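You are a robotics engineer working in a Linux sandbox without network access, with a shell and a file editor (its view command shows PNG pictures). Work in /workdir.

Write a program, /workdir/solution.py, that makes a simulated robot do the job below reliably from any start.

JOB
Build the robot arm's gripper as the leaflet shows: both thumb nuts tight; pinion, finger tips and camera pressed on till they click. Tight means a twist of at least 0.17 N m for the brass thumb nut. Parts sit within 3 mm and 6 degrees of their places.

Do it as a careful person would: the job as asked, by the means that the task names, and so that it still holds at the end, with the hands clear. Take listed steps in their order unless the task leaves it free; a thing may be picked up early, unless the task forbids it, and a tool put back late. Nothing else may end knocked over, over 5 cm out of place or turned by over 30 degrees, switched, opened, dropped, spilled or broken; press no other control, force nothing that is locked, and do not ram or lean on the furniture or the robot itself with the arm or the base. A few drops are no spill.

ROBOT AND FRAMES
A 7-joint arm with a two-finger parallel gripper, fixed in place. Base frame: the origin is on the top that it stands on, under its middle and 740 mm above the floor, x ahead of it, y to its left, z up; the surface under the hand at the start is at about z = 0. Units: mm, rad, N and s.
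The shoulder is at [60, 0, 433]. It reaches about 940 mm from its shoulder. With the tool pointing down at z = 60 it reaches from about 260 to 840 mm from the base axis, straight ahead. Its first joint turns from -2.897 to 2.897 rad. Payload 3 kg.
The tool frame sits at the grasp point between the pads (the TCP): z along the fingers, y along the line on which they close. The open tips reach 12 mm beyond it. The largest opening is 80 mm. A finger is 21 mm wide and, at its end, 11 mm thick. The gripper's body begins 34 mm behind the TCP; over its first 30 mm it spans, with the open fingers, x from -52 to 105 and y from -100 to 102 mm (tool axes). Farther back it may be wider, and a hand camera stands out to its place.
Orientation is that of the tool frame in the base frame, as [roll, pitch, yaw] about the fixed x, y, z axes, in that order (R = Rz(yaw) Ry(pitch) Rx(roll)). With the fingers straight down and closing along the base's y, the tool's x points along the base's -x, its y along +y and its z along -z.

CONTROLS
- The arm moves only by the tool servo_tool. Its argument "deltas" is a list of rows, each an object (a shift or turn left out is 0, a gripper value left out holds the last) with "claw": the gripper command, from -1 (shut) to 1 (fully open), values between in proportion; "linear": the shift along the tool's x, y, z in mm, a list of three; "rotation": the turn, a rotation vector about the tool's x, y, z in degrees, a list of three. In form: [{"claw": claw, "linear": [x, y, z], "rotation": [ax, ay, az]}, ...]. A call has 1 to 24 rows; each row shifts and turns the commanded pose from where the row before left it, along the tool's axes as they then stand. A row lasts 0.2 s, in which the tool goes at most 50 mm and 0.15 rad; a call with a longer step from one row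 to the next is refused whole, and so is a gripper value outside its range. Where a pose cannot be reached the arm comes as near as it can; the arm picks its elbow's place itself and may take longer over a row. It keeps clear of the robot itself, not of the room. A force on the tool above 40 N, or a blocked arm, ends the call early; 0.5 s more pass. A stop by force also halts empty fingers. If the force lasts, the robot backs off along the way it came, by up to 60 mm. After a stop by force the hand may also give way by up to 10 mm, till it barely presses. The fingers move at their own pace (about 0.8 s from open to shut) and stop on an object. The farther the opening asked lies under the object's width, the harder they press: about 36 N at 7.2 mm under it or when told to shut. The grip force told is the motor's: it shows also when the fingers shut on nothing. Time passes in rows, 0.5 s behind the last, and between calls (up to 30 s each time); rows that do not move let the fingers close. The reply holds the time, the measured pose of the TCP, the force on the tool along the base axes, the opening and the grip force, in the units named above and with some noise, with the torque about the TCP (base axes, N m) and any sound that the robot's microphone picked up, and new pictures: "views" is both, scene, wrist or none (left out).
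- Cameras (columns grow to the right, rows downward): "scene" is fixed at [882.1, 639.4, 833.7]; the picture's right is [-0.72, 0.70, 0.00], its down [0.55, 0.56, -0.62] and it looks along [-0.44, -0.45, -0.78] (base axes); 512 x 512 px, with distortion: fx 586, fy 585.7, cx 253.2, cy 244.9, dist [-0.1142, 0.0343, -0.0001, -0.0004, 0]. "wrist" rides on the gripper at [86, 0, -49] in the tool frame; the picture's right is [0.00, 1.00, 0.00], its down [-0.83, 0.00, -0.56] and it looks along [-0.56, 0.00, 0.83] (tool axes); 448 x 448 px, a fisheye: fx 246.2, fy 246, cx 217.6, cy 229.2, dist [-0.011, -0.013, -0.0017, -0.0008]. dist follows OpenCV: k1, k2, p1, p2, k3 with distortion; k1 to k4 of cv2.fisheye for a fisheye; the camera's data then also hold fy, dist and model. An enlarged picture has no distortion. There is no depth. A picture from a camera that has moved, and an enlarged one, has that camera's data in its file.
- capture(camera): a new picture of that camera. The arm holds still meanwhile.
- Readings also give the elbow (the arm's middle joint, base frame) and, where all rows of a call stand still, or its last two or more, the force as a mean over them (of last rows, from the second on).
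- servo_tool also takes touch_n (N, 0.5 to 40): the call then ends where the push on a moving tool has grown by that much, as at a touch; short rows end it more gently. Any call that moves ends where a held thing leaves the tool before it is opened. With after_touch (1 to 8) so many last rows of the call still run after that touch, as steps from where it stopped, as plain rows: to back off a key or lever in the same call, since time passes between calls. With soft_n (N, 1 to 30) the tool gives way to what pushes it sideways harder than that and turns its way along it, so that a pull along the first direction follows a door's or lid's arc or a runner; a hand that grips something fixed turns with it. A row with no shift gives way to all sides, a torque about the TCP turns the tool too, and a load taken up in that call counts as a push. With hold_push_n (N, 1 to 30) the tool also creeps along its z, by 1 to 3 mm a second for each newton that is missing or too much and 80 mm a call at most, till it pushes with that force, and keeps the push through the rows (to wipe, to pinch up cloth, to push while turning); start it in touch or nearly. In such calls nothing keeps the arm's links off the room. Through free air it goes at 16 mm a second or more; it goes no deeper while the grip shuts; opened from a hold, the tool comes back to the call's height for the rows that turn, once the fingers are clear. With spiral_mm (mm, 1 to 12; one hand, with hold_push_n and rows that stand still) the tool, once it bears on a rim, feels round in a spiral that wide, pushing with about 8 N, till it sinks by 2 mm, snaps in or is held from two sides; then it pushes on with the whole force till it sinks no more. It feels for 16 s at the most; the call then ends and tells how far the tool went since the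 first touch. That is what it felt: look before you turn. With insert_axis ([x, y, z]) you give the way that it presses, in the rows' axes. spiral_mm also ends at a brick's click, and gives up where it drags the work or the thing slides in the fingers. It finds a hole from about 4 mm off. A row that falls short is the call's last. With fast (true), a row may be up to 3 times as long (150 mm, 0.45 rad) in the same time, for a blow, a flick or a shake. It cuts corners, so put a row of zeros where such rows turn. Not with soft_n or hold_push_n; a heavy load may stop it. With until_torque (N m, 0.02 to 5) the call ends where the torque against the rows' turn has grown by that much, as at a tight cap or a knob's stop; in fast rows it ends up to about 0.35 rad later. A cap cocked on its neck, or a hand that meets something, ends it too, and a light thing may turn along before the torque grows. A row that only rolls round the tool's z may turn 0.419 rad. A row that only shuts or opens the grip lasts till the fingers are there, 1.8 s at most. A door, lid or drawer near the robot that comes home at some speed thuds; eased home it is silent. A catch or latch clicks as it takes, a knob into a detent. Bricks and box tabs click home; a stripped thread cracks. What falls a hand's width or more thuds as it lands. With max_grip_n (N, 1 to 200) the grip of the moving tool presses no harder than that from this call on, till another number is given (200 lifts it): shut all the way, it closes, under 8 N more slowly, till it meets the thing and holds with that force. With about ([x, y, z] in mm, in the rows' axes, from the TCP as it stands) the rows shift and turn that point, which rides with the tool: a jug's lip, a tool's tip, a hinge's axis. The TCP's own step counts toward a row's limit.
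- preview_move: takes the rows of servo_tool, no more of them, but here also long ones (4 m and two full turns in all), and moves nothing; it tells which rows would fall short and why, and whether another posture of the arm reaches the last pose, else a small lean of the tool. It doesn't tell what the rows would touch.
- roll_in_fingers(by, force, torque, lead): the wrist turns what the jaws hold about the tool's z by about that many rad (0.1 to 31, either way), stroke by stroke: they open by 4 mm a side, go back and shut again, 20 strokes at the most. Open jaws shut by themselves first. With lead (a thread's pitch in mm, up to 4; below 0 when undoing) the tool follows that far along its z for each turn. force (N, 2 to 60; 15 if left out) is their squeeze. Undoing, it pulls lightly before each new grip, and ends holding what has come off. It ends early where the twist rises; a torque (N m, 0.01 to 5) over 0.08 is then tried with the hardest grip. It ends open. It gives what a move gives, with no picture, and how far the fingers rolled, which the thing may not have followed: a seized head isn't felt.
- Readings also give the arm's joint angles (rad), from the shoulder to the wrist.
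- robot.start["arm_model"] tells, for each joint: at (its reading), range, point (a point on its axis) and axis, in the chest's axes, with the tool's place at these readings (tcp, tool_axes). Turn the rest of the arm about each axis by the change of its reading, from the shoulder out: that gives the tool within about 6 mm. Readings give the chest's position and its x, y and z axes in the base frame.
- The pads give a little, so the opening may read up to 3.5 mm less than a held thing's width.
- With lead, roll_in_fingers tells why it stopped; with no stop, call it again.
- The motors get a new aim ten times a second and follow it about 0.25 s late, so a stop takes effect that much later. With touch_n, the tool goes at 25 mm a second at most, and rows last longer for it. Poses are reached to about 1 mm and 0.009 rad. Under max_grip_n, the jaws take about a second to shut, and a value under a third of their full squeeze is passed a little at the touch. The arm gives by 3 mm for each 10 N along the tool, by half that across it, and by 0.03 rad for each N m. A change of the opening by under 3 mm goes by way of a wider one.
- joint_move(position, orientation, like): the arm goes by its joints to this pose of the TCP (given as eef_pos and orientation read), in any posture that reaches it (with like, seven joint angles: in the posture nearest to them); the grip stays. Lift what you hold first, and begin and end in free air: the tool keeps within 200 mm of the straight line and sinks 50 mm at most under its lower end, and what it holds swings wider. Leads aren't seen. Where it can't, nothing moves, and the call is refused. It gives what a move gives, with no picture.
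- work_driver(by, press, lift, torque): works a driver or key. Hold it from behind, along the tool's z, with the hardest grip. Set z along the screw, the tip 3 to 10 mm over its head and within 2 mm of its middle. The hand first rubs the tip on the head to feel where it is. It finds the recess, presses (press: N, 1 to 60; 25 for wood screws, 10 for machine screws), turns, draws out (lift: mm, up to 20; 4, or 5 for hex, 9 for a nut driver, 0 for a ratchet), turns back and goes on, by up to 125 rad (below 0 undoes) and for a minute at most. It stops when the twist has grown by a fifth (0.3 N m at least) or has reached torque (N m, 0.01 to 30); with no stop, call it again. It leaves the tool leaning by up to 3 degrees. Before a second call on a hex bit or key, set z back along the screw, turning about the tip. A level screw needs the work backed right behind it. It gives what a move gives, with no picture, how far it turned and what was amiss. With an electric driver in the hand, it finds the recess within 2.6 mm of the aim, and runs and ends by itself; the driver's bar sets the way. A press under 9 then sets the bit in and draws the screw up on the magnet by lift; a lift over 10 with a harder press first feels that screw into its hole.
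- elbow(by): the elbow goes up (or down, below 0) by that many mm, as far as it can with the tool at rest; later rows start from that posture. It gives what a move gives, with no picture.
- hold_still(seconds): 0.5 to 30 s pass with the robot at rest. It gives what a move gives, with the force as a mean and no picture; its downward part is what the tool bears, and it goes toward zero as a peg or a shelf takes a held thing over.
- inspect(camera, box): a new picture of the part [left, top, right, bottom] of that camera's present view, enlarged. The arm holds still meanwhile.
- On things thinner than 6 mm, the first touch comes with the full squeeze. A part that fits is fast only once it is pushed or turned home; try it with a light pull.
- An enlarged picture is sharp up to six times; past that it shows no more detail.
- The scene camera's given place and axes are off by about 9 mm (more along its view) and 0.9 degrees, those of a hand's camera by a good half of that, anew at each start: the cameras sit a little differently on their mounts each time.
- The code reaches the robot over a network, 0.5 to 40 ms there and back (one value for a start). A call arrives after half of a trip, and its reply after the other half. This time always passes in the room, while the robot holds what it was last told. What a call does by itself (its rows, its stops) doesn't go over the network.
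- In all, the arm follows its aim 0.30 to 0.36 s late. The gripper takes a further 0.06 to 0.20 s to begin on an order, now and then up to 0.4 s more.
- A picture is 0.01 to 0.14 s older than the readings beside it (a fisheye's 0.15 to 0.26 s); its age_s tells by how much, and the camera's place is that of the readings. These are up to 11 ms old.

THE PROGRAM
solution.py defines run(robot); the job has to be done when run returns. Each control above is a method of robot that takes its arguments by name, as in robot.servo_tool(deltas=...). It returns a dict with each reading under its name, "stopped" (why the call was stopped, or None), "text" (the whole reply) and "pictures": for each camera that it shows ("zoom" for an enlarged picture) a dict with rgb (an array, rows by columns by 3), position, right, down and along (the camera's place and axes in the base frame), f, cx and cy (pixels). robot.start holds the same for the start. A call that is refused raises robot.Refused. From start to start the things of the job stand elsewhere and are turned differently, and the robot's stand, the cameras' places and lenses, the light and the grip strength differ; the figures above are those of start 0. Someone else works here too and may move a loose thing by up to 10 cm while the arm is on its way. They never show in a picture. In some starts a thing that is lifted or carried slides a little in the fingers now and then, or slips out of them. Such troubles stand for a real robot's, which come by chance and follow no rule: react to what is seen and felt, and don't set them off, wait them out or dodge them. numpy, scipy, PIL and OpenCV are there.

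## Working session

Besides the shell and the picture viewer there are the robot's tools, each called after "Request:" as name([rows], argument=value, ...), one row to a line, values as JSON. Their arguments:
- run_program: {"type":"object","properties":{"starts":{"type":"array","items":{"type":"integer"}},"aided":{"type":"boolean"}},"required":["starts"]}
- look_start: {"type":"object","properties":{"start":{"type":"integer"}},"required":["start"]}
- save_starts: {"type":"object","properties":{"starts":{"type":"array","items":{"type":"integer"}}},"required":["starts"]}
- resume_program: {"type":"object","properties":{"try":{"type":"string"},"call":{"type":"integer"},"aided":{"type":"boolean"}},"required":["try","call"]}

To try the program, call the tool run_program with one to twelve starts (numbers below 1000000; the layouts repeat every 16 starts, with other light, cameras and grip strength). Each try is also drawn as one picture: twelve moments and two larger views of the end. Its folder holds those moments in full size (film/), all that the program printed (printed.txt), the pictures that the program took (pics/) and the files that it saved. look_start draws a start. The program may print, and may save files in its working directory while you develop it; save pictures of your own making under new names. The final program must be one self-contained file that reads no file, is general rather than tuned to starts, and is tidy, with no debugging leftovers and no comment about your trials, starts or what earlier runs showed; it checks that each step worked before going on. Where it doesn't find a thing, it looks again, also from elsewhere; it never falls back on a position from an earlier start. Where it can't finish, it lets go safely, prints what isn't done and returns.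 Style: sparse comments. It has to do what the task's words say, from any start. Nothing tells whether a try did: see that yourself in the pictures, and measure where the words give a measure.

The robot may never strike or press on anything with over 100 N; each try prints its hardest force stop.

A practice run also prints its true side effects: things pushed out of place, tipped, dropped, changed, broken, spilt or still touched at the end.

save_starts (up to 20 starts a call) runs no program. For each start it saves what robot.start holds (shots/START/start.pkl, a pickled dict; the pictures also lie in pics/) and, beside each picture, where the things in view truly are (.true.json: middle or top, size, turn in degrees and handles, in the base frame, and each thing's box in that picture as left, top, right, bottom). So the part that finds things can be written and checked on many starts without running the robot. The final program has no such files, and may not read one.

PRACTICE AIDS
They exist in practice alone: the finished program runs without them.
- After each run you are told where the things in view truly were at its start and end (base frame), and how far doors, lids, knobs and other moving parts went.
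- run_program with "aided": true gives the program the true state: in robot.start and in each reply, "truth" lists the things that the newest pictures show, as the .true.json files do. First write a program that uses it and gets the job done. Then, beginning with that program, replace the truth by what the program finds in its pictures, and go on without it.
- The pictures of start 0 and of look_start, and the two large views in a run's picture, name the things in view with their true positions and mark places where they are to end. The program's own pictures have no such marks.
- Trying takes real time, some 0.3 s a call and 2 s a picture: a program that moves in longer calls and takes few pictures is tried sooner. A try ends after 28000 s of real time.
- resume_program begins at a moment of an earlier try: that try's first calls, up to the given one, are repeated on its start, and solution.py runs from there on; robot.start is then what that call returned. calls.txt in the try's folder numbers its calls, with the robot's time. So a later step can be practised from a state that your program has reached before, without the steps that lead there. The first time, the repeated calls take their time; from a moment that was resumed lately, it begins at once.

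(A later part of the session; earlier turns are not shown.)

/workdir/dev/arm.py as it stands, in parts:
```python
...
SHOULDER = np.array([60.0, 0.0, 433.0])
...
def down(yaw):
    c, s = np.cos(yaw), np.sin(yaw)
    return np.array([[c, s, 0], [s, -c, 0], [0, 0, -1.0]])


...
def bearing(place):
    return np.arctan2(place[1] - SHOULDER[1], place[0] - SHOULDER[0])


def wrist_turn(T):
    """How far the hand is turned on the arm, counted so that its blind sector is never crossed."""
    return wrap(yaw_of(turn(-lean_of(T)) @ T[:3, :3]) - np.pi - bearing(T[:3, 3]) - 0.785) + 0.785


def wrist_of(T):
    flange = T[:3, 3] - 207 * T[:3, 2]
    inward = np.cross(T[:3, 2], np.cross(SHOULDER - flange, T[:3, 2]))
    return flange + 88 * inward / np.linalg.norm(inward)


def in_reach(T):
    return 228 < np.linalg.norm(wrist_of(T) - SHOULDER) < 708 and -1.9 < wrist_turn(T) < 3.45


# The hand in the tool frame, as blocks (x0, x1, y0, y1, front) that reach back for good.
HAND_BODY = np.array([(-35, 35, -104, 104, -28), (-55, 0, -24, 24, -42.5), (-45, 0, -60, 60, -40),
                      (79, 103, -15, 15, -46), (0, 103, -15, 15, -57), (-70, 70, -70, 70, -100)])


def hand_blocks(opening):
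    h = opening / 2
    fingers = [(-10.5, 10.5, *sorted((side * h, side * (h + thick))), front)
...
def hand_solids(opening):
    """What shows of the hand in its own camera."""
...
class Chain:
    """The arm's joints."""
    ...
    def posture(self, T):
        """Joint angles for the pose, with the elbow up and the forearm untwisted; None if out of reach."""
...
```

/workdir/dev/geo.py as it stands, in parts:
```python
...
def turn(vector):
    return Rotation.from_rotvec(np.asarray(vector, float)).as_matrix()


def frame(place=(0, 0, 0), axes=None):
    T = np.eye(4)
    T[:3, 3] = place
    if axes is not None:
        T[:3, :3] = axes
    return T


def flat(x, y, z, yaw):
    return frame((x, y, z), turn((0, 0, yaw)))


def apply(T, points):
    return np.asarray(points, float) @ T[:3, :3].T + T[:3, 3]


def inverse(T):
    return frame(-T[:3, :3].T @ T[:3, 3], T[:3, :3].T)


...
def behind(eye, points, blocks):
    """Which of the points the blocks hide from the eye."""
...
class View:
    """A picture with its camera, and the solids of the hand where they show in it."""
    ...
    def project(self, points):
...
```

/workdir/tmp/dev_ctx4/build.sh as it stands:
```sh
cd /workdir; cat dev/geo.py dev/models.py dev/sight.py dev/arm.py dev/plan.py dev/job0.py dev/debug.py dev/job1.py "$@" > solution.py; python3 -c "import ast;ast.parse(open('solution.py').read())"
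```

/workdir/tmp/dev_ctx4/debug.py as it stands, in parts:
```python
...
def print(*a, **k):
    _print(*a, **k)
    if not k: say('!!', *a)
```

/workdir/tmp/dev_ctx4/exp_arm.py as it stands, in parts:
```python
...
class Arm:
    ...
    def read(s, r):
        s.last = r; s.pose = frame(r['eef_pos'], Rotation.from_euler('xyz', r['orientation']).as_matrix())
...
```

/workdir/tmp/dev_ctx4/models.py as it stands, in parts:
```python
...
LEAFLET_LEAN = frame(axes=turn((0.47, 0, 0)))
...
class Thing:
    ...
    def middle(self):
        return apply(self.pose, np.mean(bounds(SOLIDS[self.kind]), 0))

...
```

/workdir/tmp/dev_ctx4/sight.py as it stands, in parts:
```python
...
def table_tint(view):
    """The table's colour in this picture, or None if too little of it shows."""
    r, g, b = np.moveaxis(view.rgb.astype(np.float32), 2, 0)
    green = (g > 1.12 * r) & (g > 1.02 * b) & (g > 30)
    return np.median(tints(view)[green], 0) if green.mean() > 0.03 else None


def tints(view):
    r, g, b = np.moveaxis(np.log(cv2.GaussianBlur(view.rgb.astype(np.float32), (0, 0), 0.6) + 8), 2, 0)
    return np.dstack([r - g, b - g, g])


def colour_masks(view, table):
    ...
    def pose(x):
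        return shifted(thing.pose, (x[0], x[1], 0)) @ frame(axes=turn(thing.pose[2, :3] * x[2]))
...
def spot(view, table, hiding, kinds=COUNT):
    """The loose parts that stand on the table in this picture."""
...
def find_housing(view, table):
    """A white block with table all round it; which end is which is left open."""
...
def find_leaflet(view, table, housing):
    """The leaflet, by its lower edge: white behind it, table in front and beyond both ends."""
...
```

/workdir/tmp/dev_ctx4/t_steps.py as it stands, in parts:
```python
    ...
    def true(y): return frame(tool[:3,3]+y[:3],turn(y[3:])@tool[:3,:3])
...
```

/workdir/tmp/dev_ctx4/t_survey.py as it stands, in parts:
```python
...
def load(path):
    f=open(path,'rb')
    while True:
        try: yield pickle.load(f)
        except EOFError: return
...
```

View /workdir/tmp/a.png

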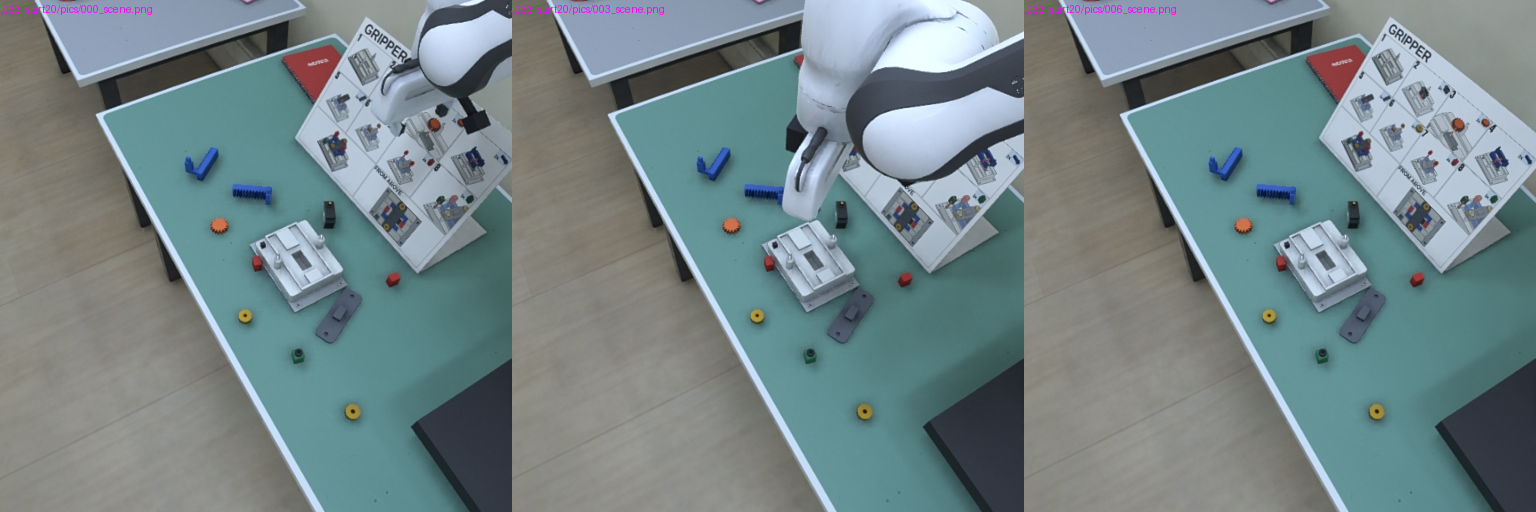

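Request:
save_starts(starts=[100,101,102,103,104,105,106,107,108,109,110,111,112,113,114,115,116,117,118,119])

```text
shots/100: start.pkl, pics/000_scene.true.json, pics/000_wrist.true.json
shots/101: start.pkl, pics/000_scene.true.json, pics/000_wrist.true.json
shots/102: start.pkl, pics/000_scene.true.json, pics/000_wrist.true.json
shots/103: start.pkl, pics/000_scene.true.json, pics/000_wrist.true.json
shots/104: start.pkl, pics/000_scene.true.json, pics/000_wrist.true.json
shots/105: start.pkl, pics/000_scene.true.json, pics/000_wrist.true.json
shots/106: start.pkl, pics/000_scene.true.json, pics/000_wrist.true.json
shots/107: start.pkl, pics/000_scene.true.json, pics/000_wrist.true.json
shots/108: start.pkl, pics/000_scene.true.json, pics/000_wrist.true.json
shots/109: start.pkl, pics/000_scene.true.json, pics/000_wrist.true.json
shots/110: start.pkl, pics/000_scene.true.json, pics/000_wrist.true.json
shots/111: start.pkl, pics/000_scene.true.json, pics/000_wrist.true.json
shots/112: start.pkl, pics/000_scene.true.json, pics/000_wrist.true.json
shots/113: start.pkl, pics/000_scene.true.json, pics/000_wrist.true.json
shots/114: start.pkl, pics/000_scene.true.json, pics/000_wrist.true.json
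shots/115: start.pkl, pics/000_scene.true.json, pics/000_wrist.true.json
shots/116: start.pkl, pics/000_scene.true.json, pics/000_wrist.true.json
shots/117: start.pkl, pics/000_scene.true.json, pics/000_wrist.true.json
shots/118: start.pkl, pics/000_scene.true.json, pics/000_wrist.true.json
shots/119: start.pkl, pics/000_scene.true.json, pics/000_wrist.true.json
```

Request:
save_starts(starts=[120,121,122,123,124,125,126,127,128,129,130,131,132,133,134,135,136,137,138,139])

```text
shots/120: start.pkl, pics/000_scene.true.json, pics/000_wrist.true.json
shots/121: start.pkl, pics/000_scene.true.json, pics/000_wrist.true.json
shots/122: start.pkl, pics/000_scene.true.json, pics/000_wrist.true.json
shots/123: start.pkl, pics/000_scene.true.json, pics/000_wrist.true.json
shots/124: start.pkl, pics/000_scene.true.json, pics/000_wrist.true.json
shots/125: start.pkl, pics/000_scene.true.json, pics/000_wrist.true.json
shots/126: start.pkl, pics/000_scene.true.json, pics/000_wrist.true.json
shots/127: start.pkl, pics/000_scene.true.json, pics/000_wrist.true.json
shots/128: start.pkl, pics/000_scene.true.json, pics/000_wrist.true.json
shots/129: start.pkl, pics/000_scene.true.json, pics/000_wrist.true.json
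shots/130: start.pkl, pics/000_scene.true.json, pics/000_wrist.true.json
shots/131: start.pkl, pics/000_scene.true.json, pics/000_wrist.true.json
shots/132: start.pkl, pics/000_scene.true.json, pics/000_wrist.true.json
shots/133: start.pkl, pics/000_scene.true.json, pics/000_wrist.true.json
shots/134: start.pkl, pics/000_scene.true.json, pics/000_wrist.true.json
shots/135: start.pkl, pics/000_scene.true.json, pics/000_wrist.true.json
shots/136: start.pkl, pics/000_scene.true.json, pics/000_wrist.true.json
shots/137: start.pkl, pics/000_scene.true.json, pics/000_wrist.true.json
shots/138: start.pkl, pics/000_scene.true.json, pics/000_wrist.true.json
shots/139: start.pkl, pics/000_scene.true.json, pics/000_wrist.true.json
```

Request:
save_starts(starts=[140,141,142,143,144,145,146,147,148,149,150,151,152,153,154,155,156,157,158,20])

```text
shots/140: start.pkl, pics/000_scene.true.json, pics/000_wrist.true.json
shots/141: start.pkl, pics/000_scene.true.json, pics/000_wrist.true.json
shots/142: start.pkl, pics/000_scene.true.json, pics/000_wrist.true.json
shots/143: start.pkl, pics/000_scene.true.json, pics/000_wrist.true.json
shots/144: start.pkl, pics/000_scene.true.json, pics/000_wrist.true.json
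shots/145: start.pkl, pics/000_scene.true.json, pics/000_wrist.true.json
shots/146: start.pkl, pics/000_scene.true.json, pics/000_wrist.true.json
shots/147: start.pkl, pics/000_scene.true.json, pics/000_wrist.true.json
shots/148: start.pkl, pics/000_scene.true.json, pics/000_wrist.true.json
shots/149: start.pkl, pics/000_scene.true.json, pics/000_wrist.true.json
shots/150: start.pkl, pics/000_scene.true.json, pics/000_wrist.true.json
shots/151: start.pkl, pics/000_scene.true.json, pics/000_wrist.true.json
shots/152: start.pkl, pics/000_scene.true.json, pics/000_wrist.true.json
shots/153: start.pkl, pics/000_scene.true.json, pics/000_wrist.true.json
shots/154: start.pkl, pics/000_scene.true.json, pics/000_wrist.true.json
shots/155: start.pkl, pics/000_scene.true.json, pics/000_wrist.true.json
shots/156: start.pkl, pics/000_scene.true.json, pics/000_wrist.true.json
shots/157: start.pkl, pics/000_scene.true.json, pics/000_wrist.true.json
shots/158: start.pkl, pics/000_scene.true.json, pics/000_wrist.true.json
shots/20: start.pkl, pics/000_scene.true.json, pics/000_wrist.true.json
```

```bash
cd /workdir; ls shots | wc -l; python3 - <<'EOF'
import pickle,glob,numpy as np,cv2
exec(''.join(open(f'dev/{n}.py').read() for n in ('geo','models','sight')))
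np.set_printoptions(precision=2,suppress=True,linewidth=200)
R={'scene':[],'wrist':[]}
for f in sorted(glob.glob('shots/*/start.pkl')):
    s=pickle.load(open(f,'rb'))
    for c in R:
        v=View(s['pictures'][c]); t=tints(v); r,b,g=np.moveaxis(t,2,0)
        m=(r<-0.1)&(b<0.15)&(g>np.log(38))
        md=np.median(t[m],0); R[c].append([*md,m.mean(),int(f.split('/')[1])])
for c in R:
    a=np.array(R[c]); print(c,np.percentile(a[:,:4],[0,5,50,95,100],axis=0).T)
    print(a[np.argsort(a[:,0])[[0,1,2,-3,-2,-1]]][:,[0,1,2,4]].tolist().__repr__()[:0], a[np.argsort(a[:,0])[[0,1,2,-3,-2,-1]]])
EOF
```

```text
76
scene [[-0.38 -0.36 -0.31 -0.24 -0.23]
 [-0.15 -0.13 -0.09 -0.02  0.02]
 [ 4.72  4.77  4.93  5.11  5.28]
 [ 0.2   0.21  0.31  0.37  0.42]]
 [[ -0.38  -0.02   4.93   0.36 146.  ]
 [ -0.37   0.02   5.     0.42  20.  ]
 [ -0.37  -0.06   5.04   0.31 101.  ]
 [ -0.23  -0.12   4.73   0.34 128.  ]
 [ -0.23  -0.12   4.98   0.21 154.  ]
 [ -0.23  -0.13   4.93   0.31 107.  ]]
wrist [[-0.37 -0.34 -0.29 -0.22 -0.17]
 [-0.15 -0.14 -0.09 -0.01  0.03]
 [ 4.62  4.68  4.88  5.07  5.15]
 [ 0.11  0.19  0.29  0.4   0.54]]
 [[ -0.37  -0.01   4.94   0.54 145.  ]
 [ -0.36  -0.05   4.72   0.43 144.  ]
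 [ -0.36  -0.04   4.77   0.42  14.  ]
 [ -0.22  -0.12   4.76   0.28 132.  ]
 [ -0.21  -0.14   4.69   0.32 136.  ]
 [ -0.17   0.03   5.     0.41 158.  ]]
```

```bash
cd /workdir; python3 - <<'EOF'
p='dev/sight.py'; s=open(p).read()
old=s[s.index("    r, g, b = np.moveaxis(view.rgb.astype(np.float32), 2, 0)\n    green"):s.index("def tints")]
new='''    all_tints, tint = tints(view)[::3, ::3].reshape(-1, 3), np.array([-0.3, -0.08, 0])
    for spread in (0.15, 0.09, 0.09):
        near = all_tints[(np.linalg.norm((all_tints - tint)[:, :2], axis=1) < spread) & (all_tints[:, 2] > 3.7)]
        if len(near) < 0.03 * len(all_tints):
            return None
        tint = np.median(near, 0)
    return tint


'''
s=s.replace(old,new); open(p,'w').write(s)
EOF
cat > dev/t_sc3.py <<'EOF'
import sys,json,pickle,glob
exec(''.join(open(f'dev/{n}.py').read() for n in ('geo','models','sight')))
HP={0:(500,190),1:(450,190),2:(452,252),3:(416,-288),4:(500,190),5:(450,140),6:(500,-140),7:(396,311),8:(500,190),9:(500,140),10:(500,140),12:(500,140),11:(500,190),14:(500,190),13:(395,-307),15:(255,452)}
NAME={'servo':'servo','jaw':'jaw','plate':'bridge','pinion':'pinion','tip':'tip','nut':'nut','camera':'camera','leaflet':'leaflet'}
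for i in sorted(int(f.split('/')[1]) for f in glob.glob('shots/*/start.pkl'))[int(sys.argv[1])::2]:
    s=pickle.load(open(f'shots/{i}/start.pkl','rb')); v=View(s['pictures']['scene'])
    tb=table_tint(v); H=find_housing(v,tb); L=H and find_leaflet(v,tb,H)
    truth=json.load(open(f'shots/{i}/pics/000_scene.true.json'))['things']
    if not L: print(i,'FAIL',bool(H),tb); continue
    lt=[t for t in truth if t['name']=='leaflet']
    le=np.linalg.norm(apply(L.pose@inverse(LEAFLET_LEAN),(0,-96,0))[:2]-lt[0]['centre'][:2]) if lt else -1
    print(i,int(np.linalg.norm(H.pose[:2,3]-HP[i%16])),round(H.score,2),int(le),round(float(L.score),2),end=' | ')
EOF
(python3 dev/t_sc3.py 0 > tmp/o0 & python3 dev/t_sc3.py 1 > tmp/o1; wait; cat tmp/o0 tmp/o1)
```

```text
0 11 0.78 13 0.93 | 2 9 0.82 -1 0.9 | 4 15 0.86 -1 0.89 | 6 16 0.78 -1 0.89 | 8 15 0.82 -1 0.86 | 10 26 0.69 -1 0.89 | 12 16 0.78 18 0.93 | 14 33 0.81 38 0.85 | 20 17 0.91 45 0.87 | 101 5 0.75 -1 0.84 | 103 16 0.81 15 0.84 | 105 13 0.85 -1 0.86 | 107 23 0.83 18 0.9 | 109 16 0.75 -1 0.89 | 111 9 0.82 9 0.87 | 113 13 0.82 20 0.85 | 115 27 0.78 -1 0.88 | 117 3 0.88 -1 0.83 | 119 13 0.77 -1 0.87 | 121 11 0.77 4 0.89 | 123 24 0.89 25 0.9 | 125 19 0.72 15 0.86 | 127 38 0.89 33 0.86 | 129 16 0.76 13 0.88 | 131 29 0.82 -1 0.89 | 133 14 0.81 -1 0.86 | 135 12 0.79 27 0.87 | 137 25 0.84 -1 0.9 | 139 6 0.83 -1 0.91 | 141 3 0.81 9 0.85 | 143 7 0.73 -1 0.86 | 145 18 0.74 45 0.81 | 147 11 0.83 5 0.88 | 149 24 0.76 -1 0.87 | 151 22 0.84 16 0.82 | 153 21 0.72 -1 0.87 | 155 17 0.75 13 0.94 | 157 8 0.82 -1 0.86 | 1 28 0.89 -1 0.85 | 3 20 0.82 -1 0.86 | 5 8 0.81 -1 0.88 | 7 41 0.87 30 0.82 | 9 24 0.87 23 0.83 | 11 5 0.84 22 0.89 | 13 19 0.85 -1 0.84 | 15 17 0.81 13 0.84 | 100 5 0.81 7 0.88 | 102 14 0.76 13 0.91 | 104 34 0.8 43 0.85 | 106 18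 0.72 42 0.83 | 108 13 0.76 12 0.9 | 110 12 0.76 9 0.87 | 112 5 0.78 7 0.93 | 114 8 0.84 9 0.85 | 116 20 0.91 58 0.87 | 118 15 0.79 24 0.88 | 120 17 0.71 7 0.89 | 122 41 0.74 35 0.91 | 124 10 0.89 12 0.92 | 126 36 0.83 39 0.87 | 128 2 0.84 -1 0.93 | 130 7 0.79 -1 0.86 | 132 9 0.8 -1 0.88 | 134 21 0.85 -1 0.84 | 136 21 0.81 18 0.85 | 138 4 0.89 4 0.86 | 140 16 0.9 15 0.88 | 142 7 0.72 -1 0.85 | 144 23 0.76 11 0.79 | 146 16 0.79 22 0.85 | 148 31 0.65 -1 0.87 | 150 15 0.84 25 0.85 | 152 27 0.73 30 0.91 | 154 18 0.71 20 0.87 | 156 4 0.88 -1 0.94 | 158 4 0.76 -1 0.86 | 
```

```bash
cd /workdir; cat > dev/t_wr.py <<'EOF'
import sys,json,pickle,glob
exec(''.join(open(f'dev/{n}.py').read() for n in ('geo','models','sight','arm')))
HP={0:(500,190,0),1:(450,190,0),2:(452,252,225),3:(416,-288,315),4:(500,190,0),5:(450,140,0),6:(500,-140,180),7:(396,311,45),8:(500,190,0),9:(500,140,0),10:(500,140,0),12:(500,140,0),11:(500,190,0),14:(500,190,0),13:(395,-307,135),15:(255,452,45)}
NAME={'servo':'servo','jaw':'jaw','plate':'bridge','pinion':'pinion','tip':'tip','nut':'nut','camera':'camera','leaflet':'leaflet'}
n=0
for i in sorted(int(f.split('/')[1]) for f in glob.glob('shots/*/start.pkl'))[int(sys.argv[1])::2]:
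    s=pickle.load(open(f'shots/{i}/start.pkl','rb')); v=View(s['pictures']['wrist'])
    T=frame(s['eef_pos'],Rotation.from_euler('xyz',s['orientation']).as_matrix())
    v.hand=[(so,T) for so in hand_solids(80)]
    x,y,a=HP[i%16]; H=Thing('housing',flat(x,y,0,np.radians(a))); hid=H.blocks+Thing('stand',np.eye(4)).blocks+v.hand
    tb=table_tint(v)
    if tb is None: print(i,'no table'); continue
    parts=spot(v,tb,hid)
    for t in json.load(open(f'shots/{i}/pics/000_wrist.true.json'))['things']:
        k=NAME[t['name'].split()[-1]]; c=np.array(t['centre'])
        if k=='leaflet': continue
        px=v.project(c)[0]; d=np.linalg.norm(c-v.pose[:3,3])
        if np.linalg.norm(px-v.centre)>170 or behind(v.pose[:3,3],c[None]+np.array([[0,0,0],[15,0,0],[-15,0,0],[0,15,0],[0,-15,0]]),hid).any() or d>480: continue
        n+=1
        if not any(p.kind==k and np.linalg.norm(p.middle[:2]-c[:2])<25 for p in parts): print(i,'MISS',k,px.round(),int(d),tb.round(2))
print(n)
EOF
(python3 dev/t_wr.py 0 > tmp/o0 & python3 dev/t_wr.py 1 > tmp/o1; wait; cat tmp/o0 tmp/o1)
```

```text
103 MISS servo [141. 107.] 395 [-0.3  -0.05  4.88]
107 MISS camera [299.  88.] 363 [-0.23 -0.14  4.91]
115 MISS camera [185. 106.] 387 [-0.27 -0.12  4.75]
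123 MISS camera [206. 105.] 404 [-0.27 -0.09  4.79]
141 MISS servo [ 68. 177.] 424 [-0.32 -0.06  4.84]
145 MISS servo [297. 232.] 431 [-0.39 -0.03  4.94]
109
7 MISS servo [215. 121.] 313 [-0.31 -0.03  4.83]
11 MISS camera [289.  89.] 365 [-0.23 -0.14  4.91]
102 MISS jaw [126. 185.] 417 [-0.3  -0.1   4.62]
104 MISS servo [234. 179.] 407 [-0.28 -0.04  5.01]
104 MISS camera [235. 120.] 389 [-0.28 -0.04  5.01]
122 MISS servo [315. 213.] 464 [-0.33 -0.1   4.87]
128 MISS camera [197. 152.] 422 [-0.22 -0.12  4.74]
136 MISS servo [196. 178.] 425 [-0.21 -0.14  4.69]
136 MISS camera [193. 121.] 407 [-0.21 -0.14  4.69]
138 MISS camera [238. 146.] 398 [-0.25 -0.11  4.96]
144 MISS camera [315. 139.] 372 [-0.36 -0.05  4.71]
148 MISS camera [206.  74.] 374 [-0.25 -0.11  4.99]
150 MISS camera [185. 275.] 462 [-0.27 -0.1   4.81]
152 MISS camera [344. 140.] 406 [-0.29 -0.06  4.93]
138
```

```bash
cd /workdir; cat > tmp/x.py <<'EOF'
import sys,json,pickle,glob
exec(''.join(open(f'dev/{n}.py').read() for n in ('geo','models','sight','arm')))
L=[(103,141,107,'servo'),(107,299,88,'camera'),(115,185,106,'camera'),(123,206,105,'camera'),(141,68,177,'servo'),(145,297,232,'servo'),(7,215,121,'servo'),(104,234,179,'servo'),(104,235,120,'camera'),(128,197,152,'camera'),(136,196,178,'servo'),(136,193,121,'camera'),(138,238,146,'camera'),(144,315,139,'camera'),(150,185,275,'camera'),(152,344,140,'camera')]
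ims=[]
for i,x,y,k in L:
    s=pickle.load(open(f'shots/{i}/start.pkl','rb')); v=View(s['pictures']['wrist']); m=colour_masks(v,table_tint(v))
    a=v.rgb[y-25:y+25,x-25:x+25]; b=(np.dstack([m['servo'],m['camera'],m['table']*0.5])*255).astype(np.uint8)[y-25:y+25,x-25:x+25]
    ims.append(cv2.resize(np.vstack([a,b]),None,fx=3.5,fy=3.5,interpolation=0))
cv2.imwrite('tmp/a.png',np.vstack([np.hstack(ims[:8]),np.hstack(ims[8:])])[:,:,::-1])
EOF
python3 tmp/x.py
```

```text
(no output)
```

View /workdir/tmp/a.png

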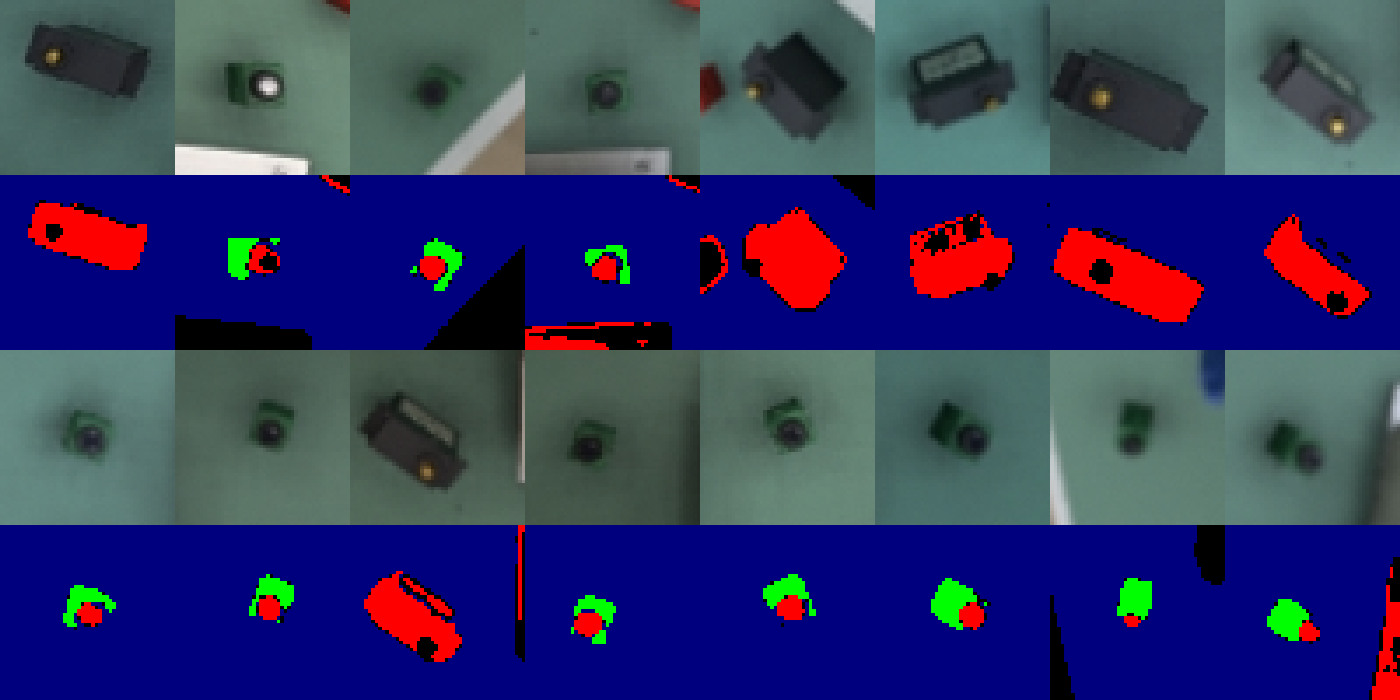

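```bash
cd /workdir; cat > tmp/x.py <<'EOF'
import sys,json,pickle,glob
exec(''.join(open(f'dev/{n}.py').read() for n in ('geo','models','sight','arm')))
L=[(103,141,107,'servo'),(107,299,88,'camera'),(115,185,106,'camera'),(123,206,105,'camera'),(141,68,177,'servo'),(145,297,232,'servo'),(7,215,121,'servo'),(104,234,179,'servo'),(104,235,120,'camera'),(128,197,152,'camera'),(136,196,178,'servo'),(136,193,121,'camera'),(138,238,146,'camera'),(144,315,139,'camera'),(150,185,275,'camera'),(152,344,140,'camera')]
for i,x,y,k in L:
    s=pickle.load(open(f'shots/{i}/start.pkl','rb')); v=View(s['pictures']['wrist']); tb=table_tint(v)
    near=lambda ps:[(p.kind,round(p.score,2)) for p in ps if np.linalg.norm(v.project(p.middle)[0]-(x,y))<20]
    print(i,k,near(spot(v,tb,[])),near(spot(v,tb,[],[k])))
EOF
python3 tmp/x.py
```

```text
103 servo [] []
107 camera [] []
115 camera [] []
123 camera [] []
141 servo [] []
145 servo [] []
7 servo [] []
104 servo [] []
104 camera [] []
128 camera [] []
136 servo [] []
136 camera [] []
138 camera [] []
144 camera [] []
150 camera [] []
152 camera [] []
```

```bash
cd /workdir; sed -i 's/^exec(\(.*\))$/exec(\1.replace("for _ in range(8):","for _ in range(40):"))/' tmp/x.py; python3 tmp/x.py | head -16; cat dev/t_survey.py
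```

```text
103 servo [('servo', 0.62)] [('servo', 0.62)]
107 camera [] []
115 camera [] []
123 camera [] []
141 servo [('servo', 0.69)] [('servo', 0.69)]
145 servo [] []
7 servo [('servo', 0.52)] [('servo', 0.52)]
104 servo [('servo', 0.42)] [('servo', 0.42)]
104 camera [] []
128 camera [] []
136 servo [('servo', 0.52)] [('servo', 0.52)]
136 camera [] []
138 camera [] []
144 camera [] []
150 camera [] []
152 camera [] []
import sys,json,pickle,time
exec(''.join(open(f'dev/{n}.py').read() for n in ('geo','models','sight','arm')))
np.set_printoptions(precision=1,suppress=True,linewidth=200)
def load(path):
    f=open(path,'rb')
    while True:
        try: yield pickle.load(f)
        except EOFError: return
def view_of(d):
    v=View(d['picture']); v.pose=d['pose']; v.tool=d['tool']; v.width=d['width']
    v.hand=[(s,v.tool) for s in hand_solids(d['width'])]; return v
def draw(v,things,im=None):
    im=v.rgb.copy() if im is None else im
    for p in things:
        patch,c=silhouette(v,SOLIDS[p.kind],p.pose); cs,_=cv2.findContours(patch,0,1); cv2.drawContours(im,cs,-1,(255,0,255),1,offset=tuple(map(int,c)))
        cv2.putText(im,f'{p.kind[:3]} {p.score:.2f}',tuple(map(int,c)),0,.4,(255,255,0))
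    return im
def sheet(ims,name='tmp/a.png',cols=4):
    ims=list(ims)
    while len(ims)%cols: ims.append(ims[0]*0)
    cv2.imwrite(name,np.vstack([np.hstack(ims[k:k+cols]) for k in range(0,len(ims),cols)])[:,:,::-1])
if __name__=='__main__':
    ims=[]
    for d in load(sys.argv[1]):
        if 'survey' in d:
            v=view_of(d['survey']); fixed=[Thing(*t) for t in d['fixed']]; tb=table_tint(v)
            hid=[b for t in fixed for b in t.blocks]+v.hand
            parts=spot(v,tb,hid); ims.append(draw(v,parts))
            m=colour_masks(v,tb); im=np.zeros_like(v.rgb)
            for k,c in dict(table=(0,70,50),white=(255,255,255),bridge=(150,150,150),servo=(90,60,90),jaw=(0,0,255),tip=(255,0,0),pinion=(255,128,0),nut=(255,255,0),camera=(0,255,0)).items(): im[m[k]]=c
            im[covered(v,hid,3)]//=2; ims.append(im)
    sheet(ims[:12],cols=4)
```

```bash
cd /workdir; sed -i 's/\.replace("for _ in range(8):","for _ in range(40):")/.replace("thing.score > 0.3 and","thing.score > -1 and")/' tmp/x.py; python3 tmp/x.py | grep camera; grep -h "located camera" runs/*/say.txt
```

```text
107 camera [('camera', 0.09)] [('camera', 0.09)]
115 camera [('camera', 0.2)] [('camera', 0.2)]
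123 camera [('camera', 0.09)] [('camera', 0.09)]
104 camera [('camera', 0.14)] [('camera', 0.14)]
128 camera [('camera', 0.26)] [('camera', 0.26)]
136 camera [('camera', 0.26)] [('camera', 0.26)]
138 camera [('camera', 0.25)] [('camera', 0.25)]
144 camera [('camera', 0.3)] [('camera', 0.3)]
150 camera [('camera', 0.14)] [('camera', 0.14)]
152 camera [('camera', 0.1)] [('camera', 0.1)]
located camera [581.8 291.3] 49 0.6 0.98
located camera [439.9 287.1] 68 0.66 1.0
located camera [440.2 287. ] 69 0.55 0.98
located camera [440.1 286.9] 68 0.55 0.95
located camera [440.3 288. ] 70 0.6 1.0
located camera [438.  313.9] 69 0.49 0.95
located camera [574.6 325.1] 6 0.64 1.0
located camera [446.8 -16.7] 30 0.71 1.0
located camera [575.6   3.7] 80 0.69 1.0
```

```bash
cd /workdir; cat dev/t_hand.py; grep -A32 "== finger tip 2" runs/033_start26/say.txt | cut -c1-150
```

```text
import sys
src=open('dev/t_survey.py').read(); exec(src[:src.index("if __name__")])
def over(v,kind,T,hiding,tag=''):
    im=cv2.resize(v.rgb,None,fx=2,fy=2,interpolation=cv2.INTER_CUBIC)
    for solids,ink in FEATURES[kind]:
        p,n,r=outline(v,solids,T,hiding,7)
        if len(p):
            for q in edge_pixels(v,apply(T,p),n,r): cv2.circle(im,tuple(np.round(q*2+.5).astype(int)),2,(0,255,255),-1)
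    im=cv2.resize(im,(400,400),interpolation=cv2.INTER_AREA); cv2.putText(im,tag,(3,14),0,.5,(255,0,255)); return im
if __name__=='__main__':
    ims=[]; kinds=sys.argv[2].split(','); what=sys.argv[3].split(',')
    for i,d in enumerate(load(sys.argv[1])):
        if 'inhand' in d and d['held'][0] in kinds and 'hand' in what:
            v=view_of(d['inhand']); x=d['x']; ims.append(over(v,d['held'][0],v.tool@frame(x[:3],turn(x[3:]))@d['held'][1],(),f'{i} hand'))
        if 'close' in d and d['part'][0] in kinds and 'close' in what:
            v=view_of(d['close']); ims.append(over(v,d['part'][0],d['part'][1],(),f'{i} close'))
        if 'after' in d and d['fixed'][-1][0] in kinds and 'after' in what:
            v=view_of(d['after']); ims.append(over(v,*d['fixed'][-1][:2],(),f'{i} after'))
    sheet(ims[:12],'tmp/b.png',min(4,len(ims)))
== finger tip 2 863.8
located tip [441.1 226. ] 122 0.91 1.0
shift tip 0 0 7 lean -0.2 off 0 skew 0
close [ 0.6 -0.4] -0.014 0.79
down 883.5 [-59.6  85.3  21.8] F [ 0.6  0.2 -0.1] w 34.2
held [0.7 0.1 0. ] [ 0.001  0.001 -0.002] 0.56 w 19.5 20.0
slide [-0. -0.  0.] [-0.    -0.001 -0.   ] 0.1 0.93 0.92 
set down 895.1 [-76.1 135.3  21. ] F [0.1 0.8 1.2] w 19.5 stopped in row 4: the force on the tool changed by
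located tip [423.8 275.5] 122 0.89 1.0
close [ 0.5 -0.8] -0.014 0.8
down 913.4 [-76.3 134.1  19.5] F [ 0.4  0.2 -0.1] w 34.4
held [0. 0. 0.] [0. 0. 0.] 0.49 w 19.6 20.0
slide [ 5.5 -0.  -5.4] [-0.    0.04  0.  ] 8.4 0.98 0.84 SLID
in 926.7 [-32.2  -0.2 110.1] F [1.  0.3 1.1] w 19.6 stopped in row 3: the force on the tool changed by
pressed, left 17.3 928.6 [-32.    0.2 109.7] F [-0.3  0.7  4. ] w 19.6
SPIRAL, left 17.0 945.6 [-30.7   1.5 109.4] F [-0.9  0.1  8. ] w 19.6
pressed 10, left 16.8 948.7 [-29.2   1.1 109.2] F [-1.9  0.2  9.7] w 19.6
eased 950.6 [-29.5   1.6 109.5] F [ 0.4 -0.5  3.6] w 19.6
slide [ 0.1 -0.  -0.1] [-0.     0.001  0.001] 0.2 0.84 0.82 
in 957.8 [-32.4   0.9 109.9] F [-0.3  0.5  1.1] w 19.6 stopped in row 2: the force on the tool changed by
pressed, left 17.1 959.7 [-32.2   0.9 109.5] F [-0.2  0.9  4.1] w 19.6
SPIRAL, left 4.0 971.3 [-35.5   2.4  96.4] F [-1.1 -0.4  7.4] w 19.6 heard: snap stopped in row 6: it sank and bears again, or is h
eased 973.3 [-35.6   2.5  96.4] F [ 0.1 -1.3  0.6] w 19.6
seated [1.7 0.6] 0.001 0.79 [(array([-37.1,   1. ,  90.6]), 0.0, 0)]
== camera 977.1
located camera [446.8 -16.7] 30 0.71 1.0
shift camera 0 0 8 lean -0.2 off 0 skew -0.15
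close [0.  0.1] -0.062 0.7
down 997.4 [ -53.  -155.    23.1] F [ 0.1 -0.1  0. ] w 33.7
held [-3.2  0.2  0.9] [-0.011  0.006 -0.05 ] 0.77 w 17.6 18.000000000000007
slide [ 0.4 -0.  -0.3] [0.001 0.001 0.001] 0.5 0.84 0.83 
set down 1010.1 [  75.9 -134.4   22.7] F [0.6 0.8 0.8] w 17.6 stopped in row 4: the force on the tool changed by
located camera [575.6   3.7] 80 0.69 1.0
```

```bash
cd /workdir; python3 dev/t_hand.py runs/033_start26/log.pkl tip,jaw hand && cp tmp/b.png tmp/a.png; python3 dev/t_hand.py runs/033_start21/log.pkl servo,jaw hand
```

```text
(no output)
```

View /workdir/tmp/a.png

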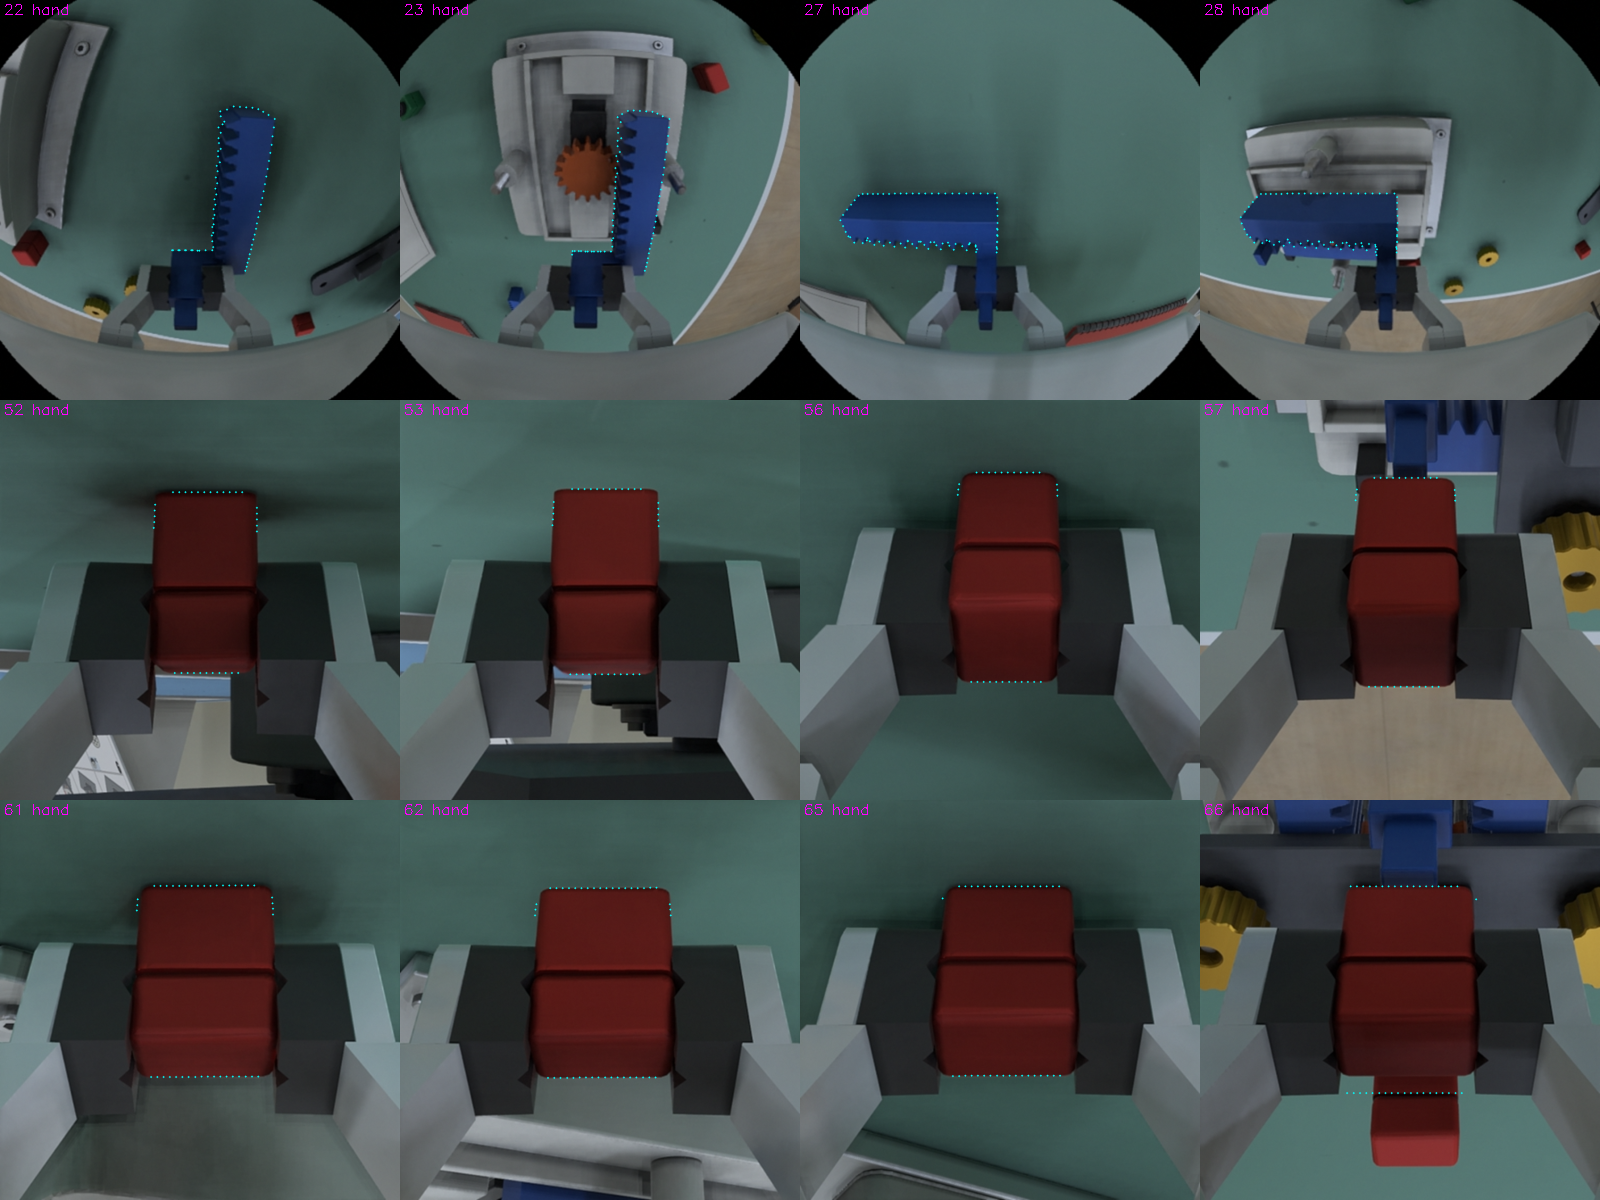

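View /workdir/tmp/b.png

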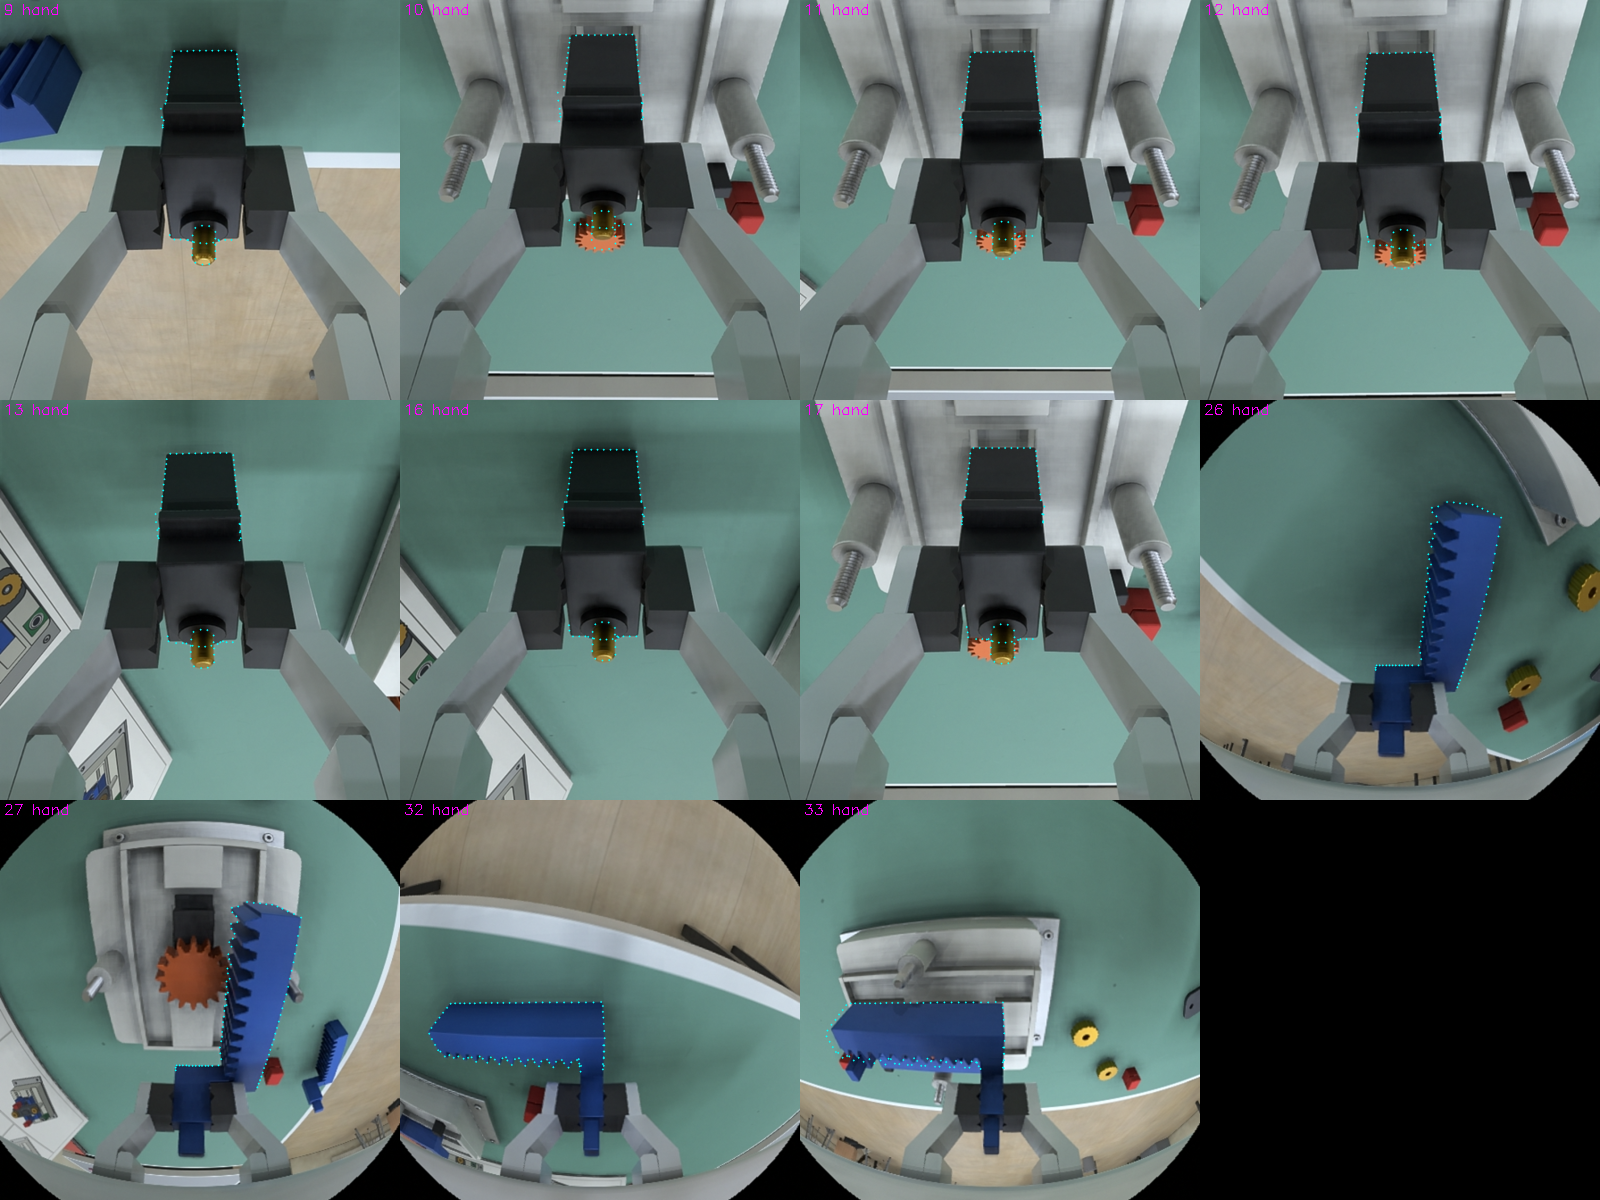

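```bash
cd /workdir; python3 - <<'EOF'
p='dev/arm.py'; s=open(p).read()
old=s[s.index("def in_reach(T):"):s.index("# The hand in the tool frame")]
new='''def in_reach(T):
    wrist = wrist_of(T)
    span = np.linalg.norm(wrist - SHOULDER)
    if not (228 < span < 708 and -1.9 < wrist_turn(T) < 3.45):
        return False
    slope = np.arccos((wrist - SHOULDER)[2] / span) + np.arccos((span ** 2 + 392.8 ** 2 - 326.6 ** 2) / (2 * span * 392.8)) + 0.212
    inward, _, along = T[:3, 2] @ turn((0, 0, bearing(wrist))) @ turn((0, slope, 0))
    return inward > 0 or along > np.cos(0.5)


'''
s=s.replace(old,new); open(p,'w').write(s)
EOF
cat > tmp/x.py <<'EOF'
import pickle
exec(''.join(open(f'dev/{n}.py').read() for n in ('geo','models','sight','arm')))
s=pickle.load(open('shots/0/start.pkl','rb')); c=Chain(s); print(c.limits.round(2))
rng=np.random.default_rng(0); n=[[0,0],[0,0]]; bad=[]; lost=[]
for _ in range(2500):
    r=rng.uniform(150,850); a=rng.uniform(-1,1); lean=rng.choice([0,rng.uniform(-.9,.9)])
    T=frame((r*np.cos(a),r*np.sin(a),rng.uniform(10,200)),down(rng.uniform(-3.14,3.14))@turn((0,lean,0)))
    if not (228<np.linalg.norm(wrist_of(T)-SHOULDER)<708 and -1.9<wrist_turn(T)<3.45): continue
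    q=c.posture(T); ok=q is not None; ir=bool(in_reach(T)); n[ir][ok]+=1
    if ir and not ok: bad.append((int(r),round(lean,2),round(wrist_turn(T),2)))
    if ir and ok and q[5]<-0.5: lost.append(q.round(2))
print(n,bad[:20],len(lost),lost[:5])
EOF
python3 tmp/x.py
```

```text
[[-2.86 -1.73 -2.86  0.1  -2.86 -0.58 -3.65]
 [ 2.86  1.73  2.86  3.04  2.86  3.12  2.08]]
[[62, 59], [17, 1381]] [(181, np.float64(-0.79), np.float64(-1.69)), (517, np.float64(-0.37), np.float64(-1.79)), (456, np.float64(-0.79), np.float64(-1.75)), (512, np.float64(-0.65), np.float64(-1.59)), (622, np.float64(-0.35), np.float64(-1.85)), (606, np.float64(-0.78), np.float64(-1.35)), (618, np.float64(-0.87), np.float64(-1.55)), (396, np.float64(-0.76), np.float64(-1.82)), (726, np.float64(-0.38), np.float64(-1.82)), (661, np.float64(-0.43), np.float64(-1.82)), (310, np.float64(-0.87), np.float64(-1.51)), (582, np.float64(-0.52), np.float64(-1.79)), (556, np.float64(-0.7), np.float64(-1.43)), (639, np.float64(-0.42), np.float64(-1.72)), (579, np.float64(-0.9), np.float64(-1.65)), (634, np.float64(-0.53), np.float64(-1.75)), (742, np.float64(-0.69), np.float64(-1.51))] 0 []
```

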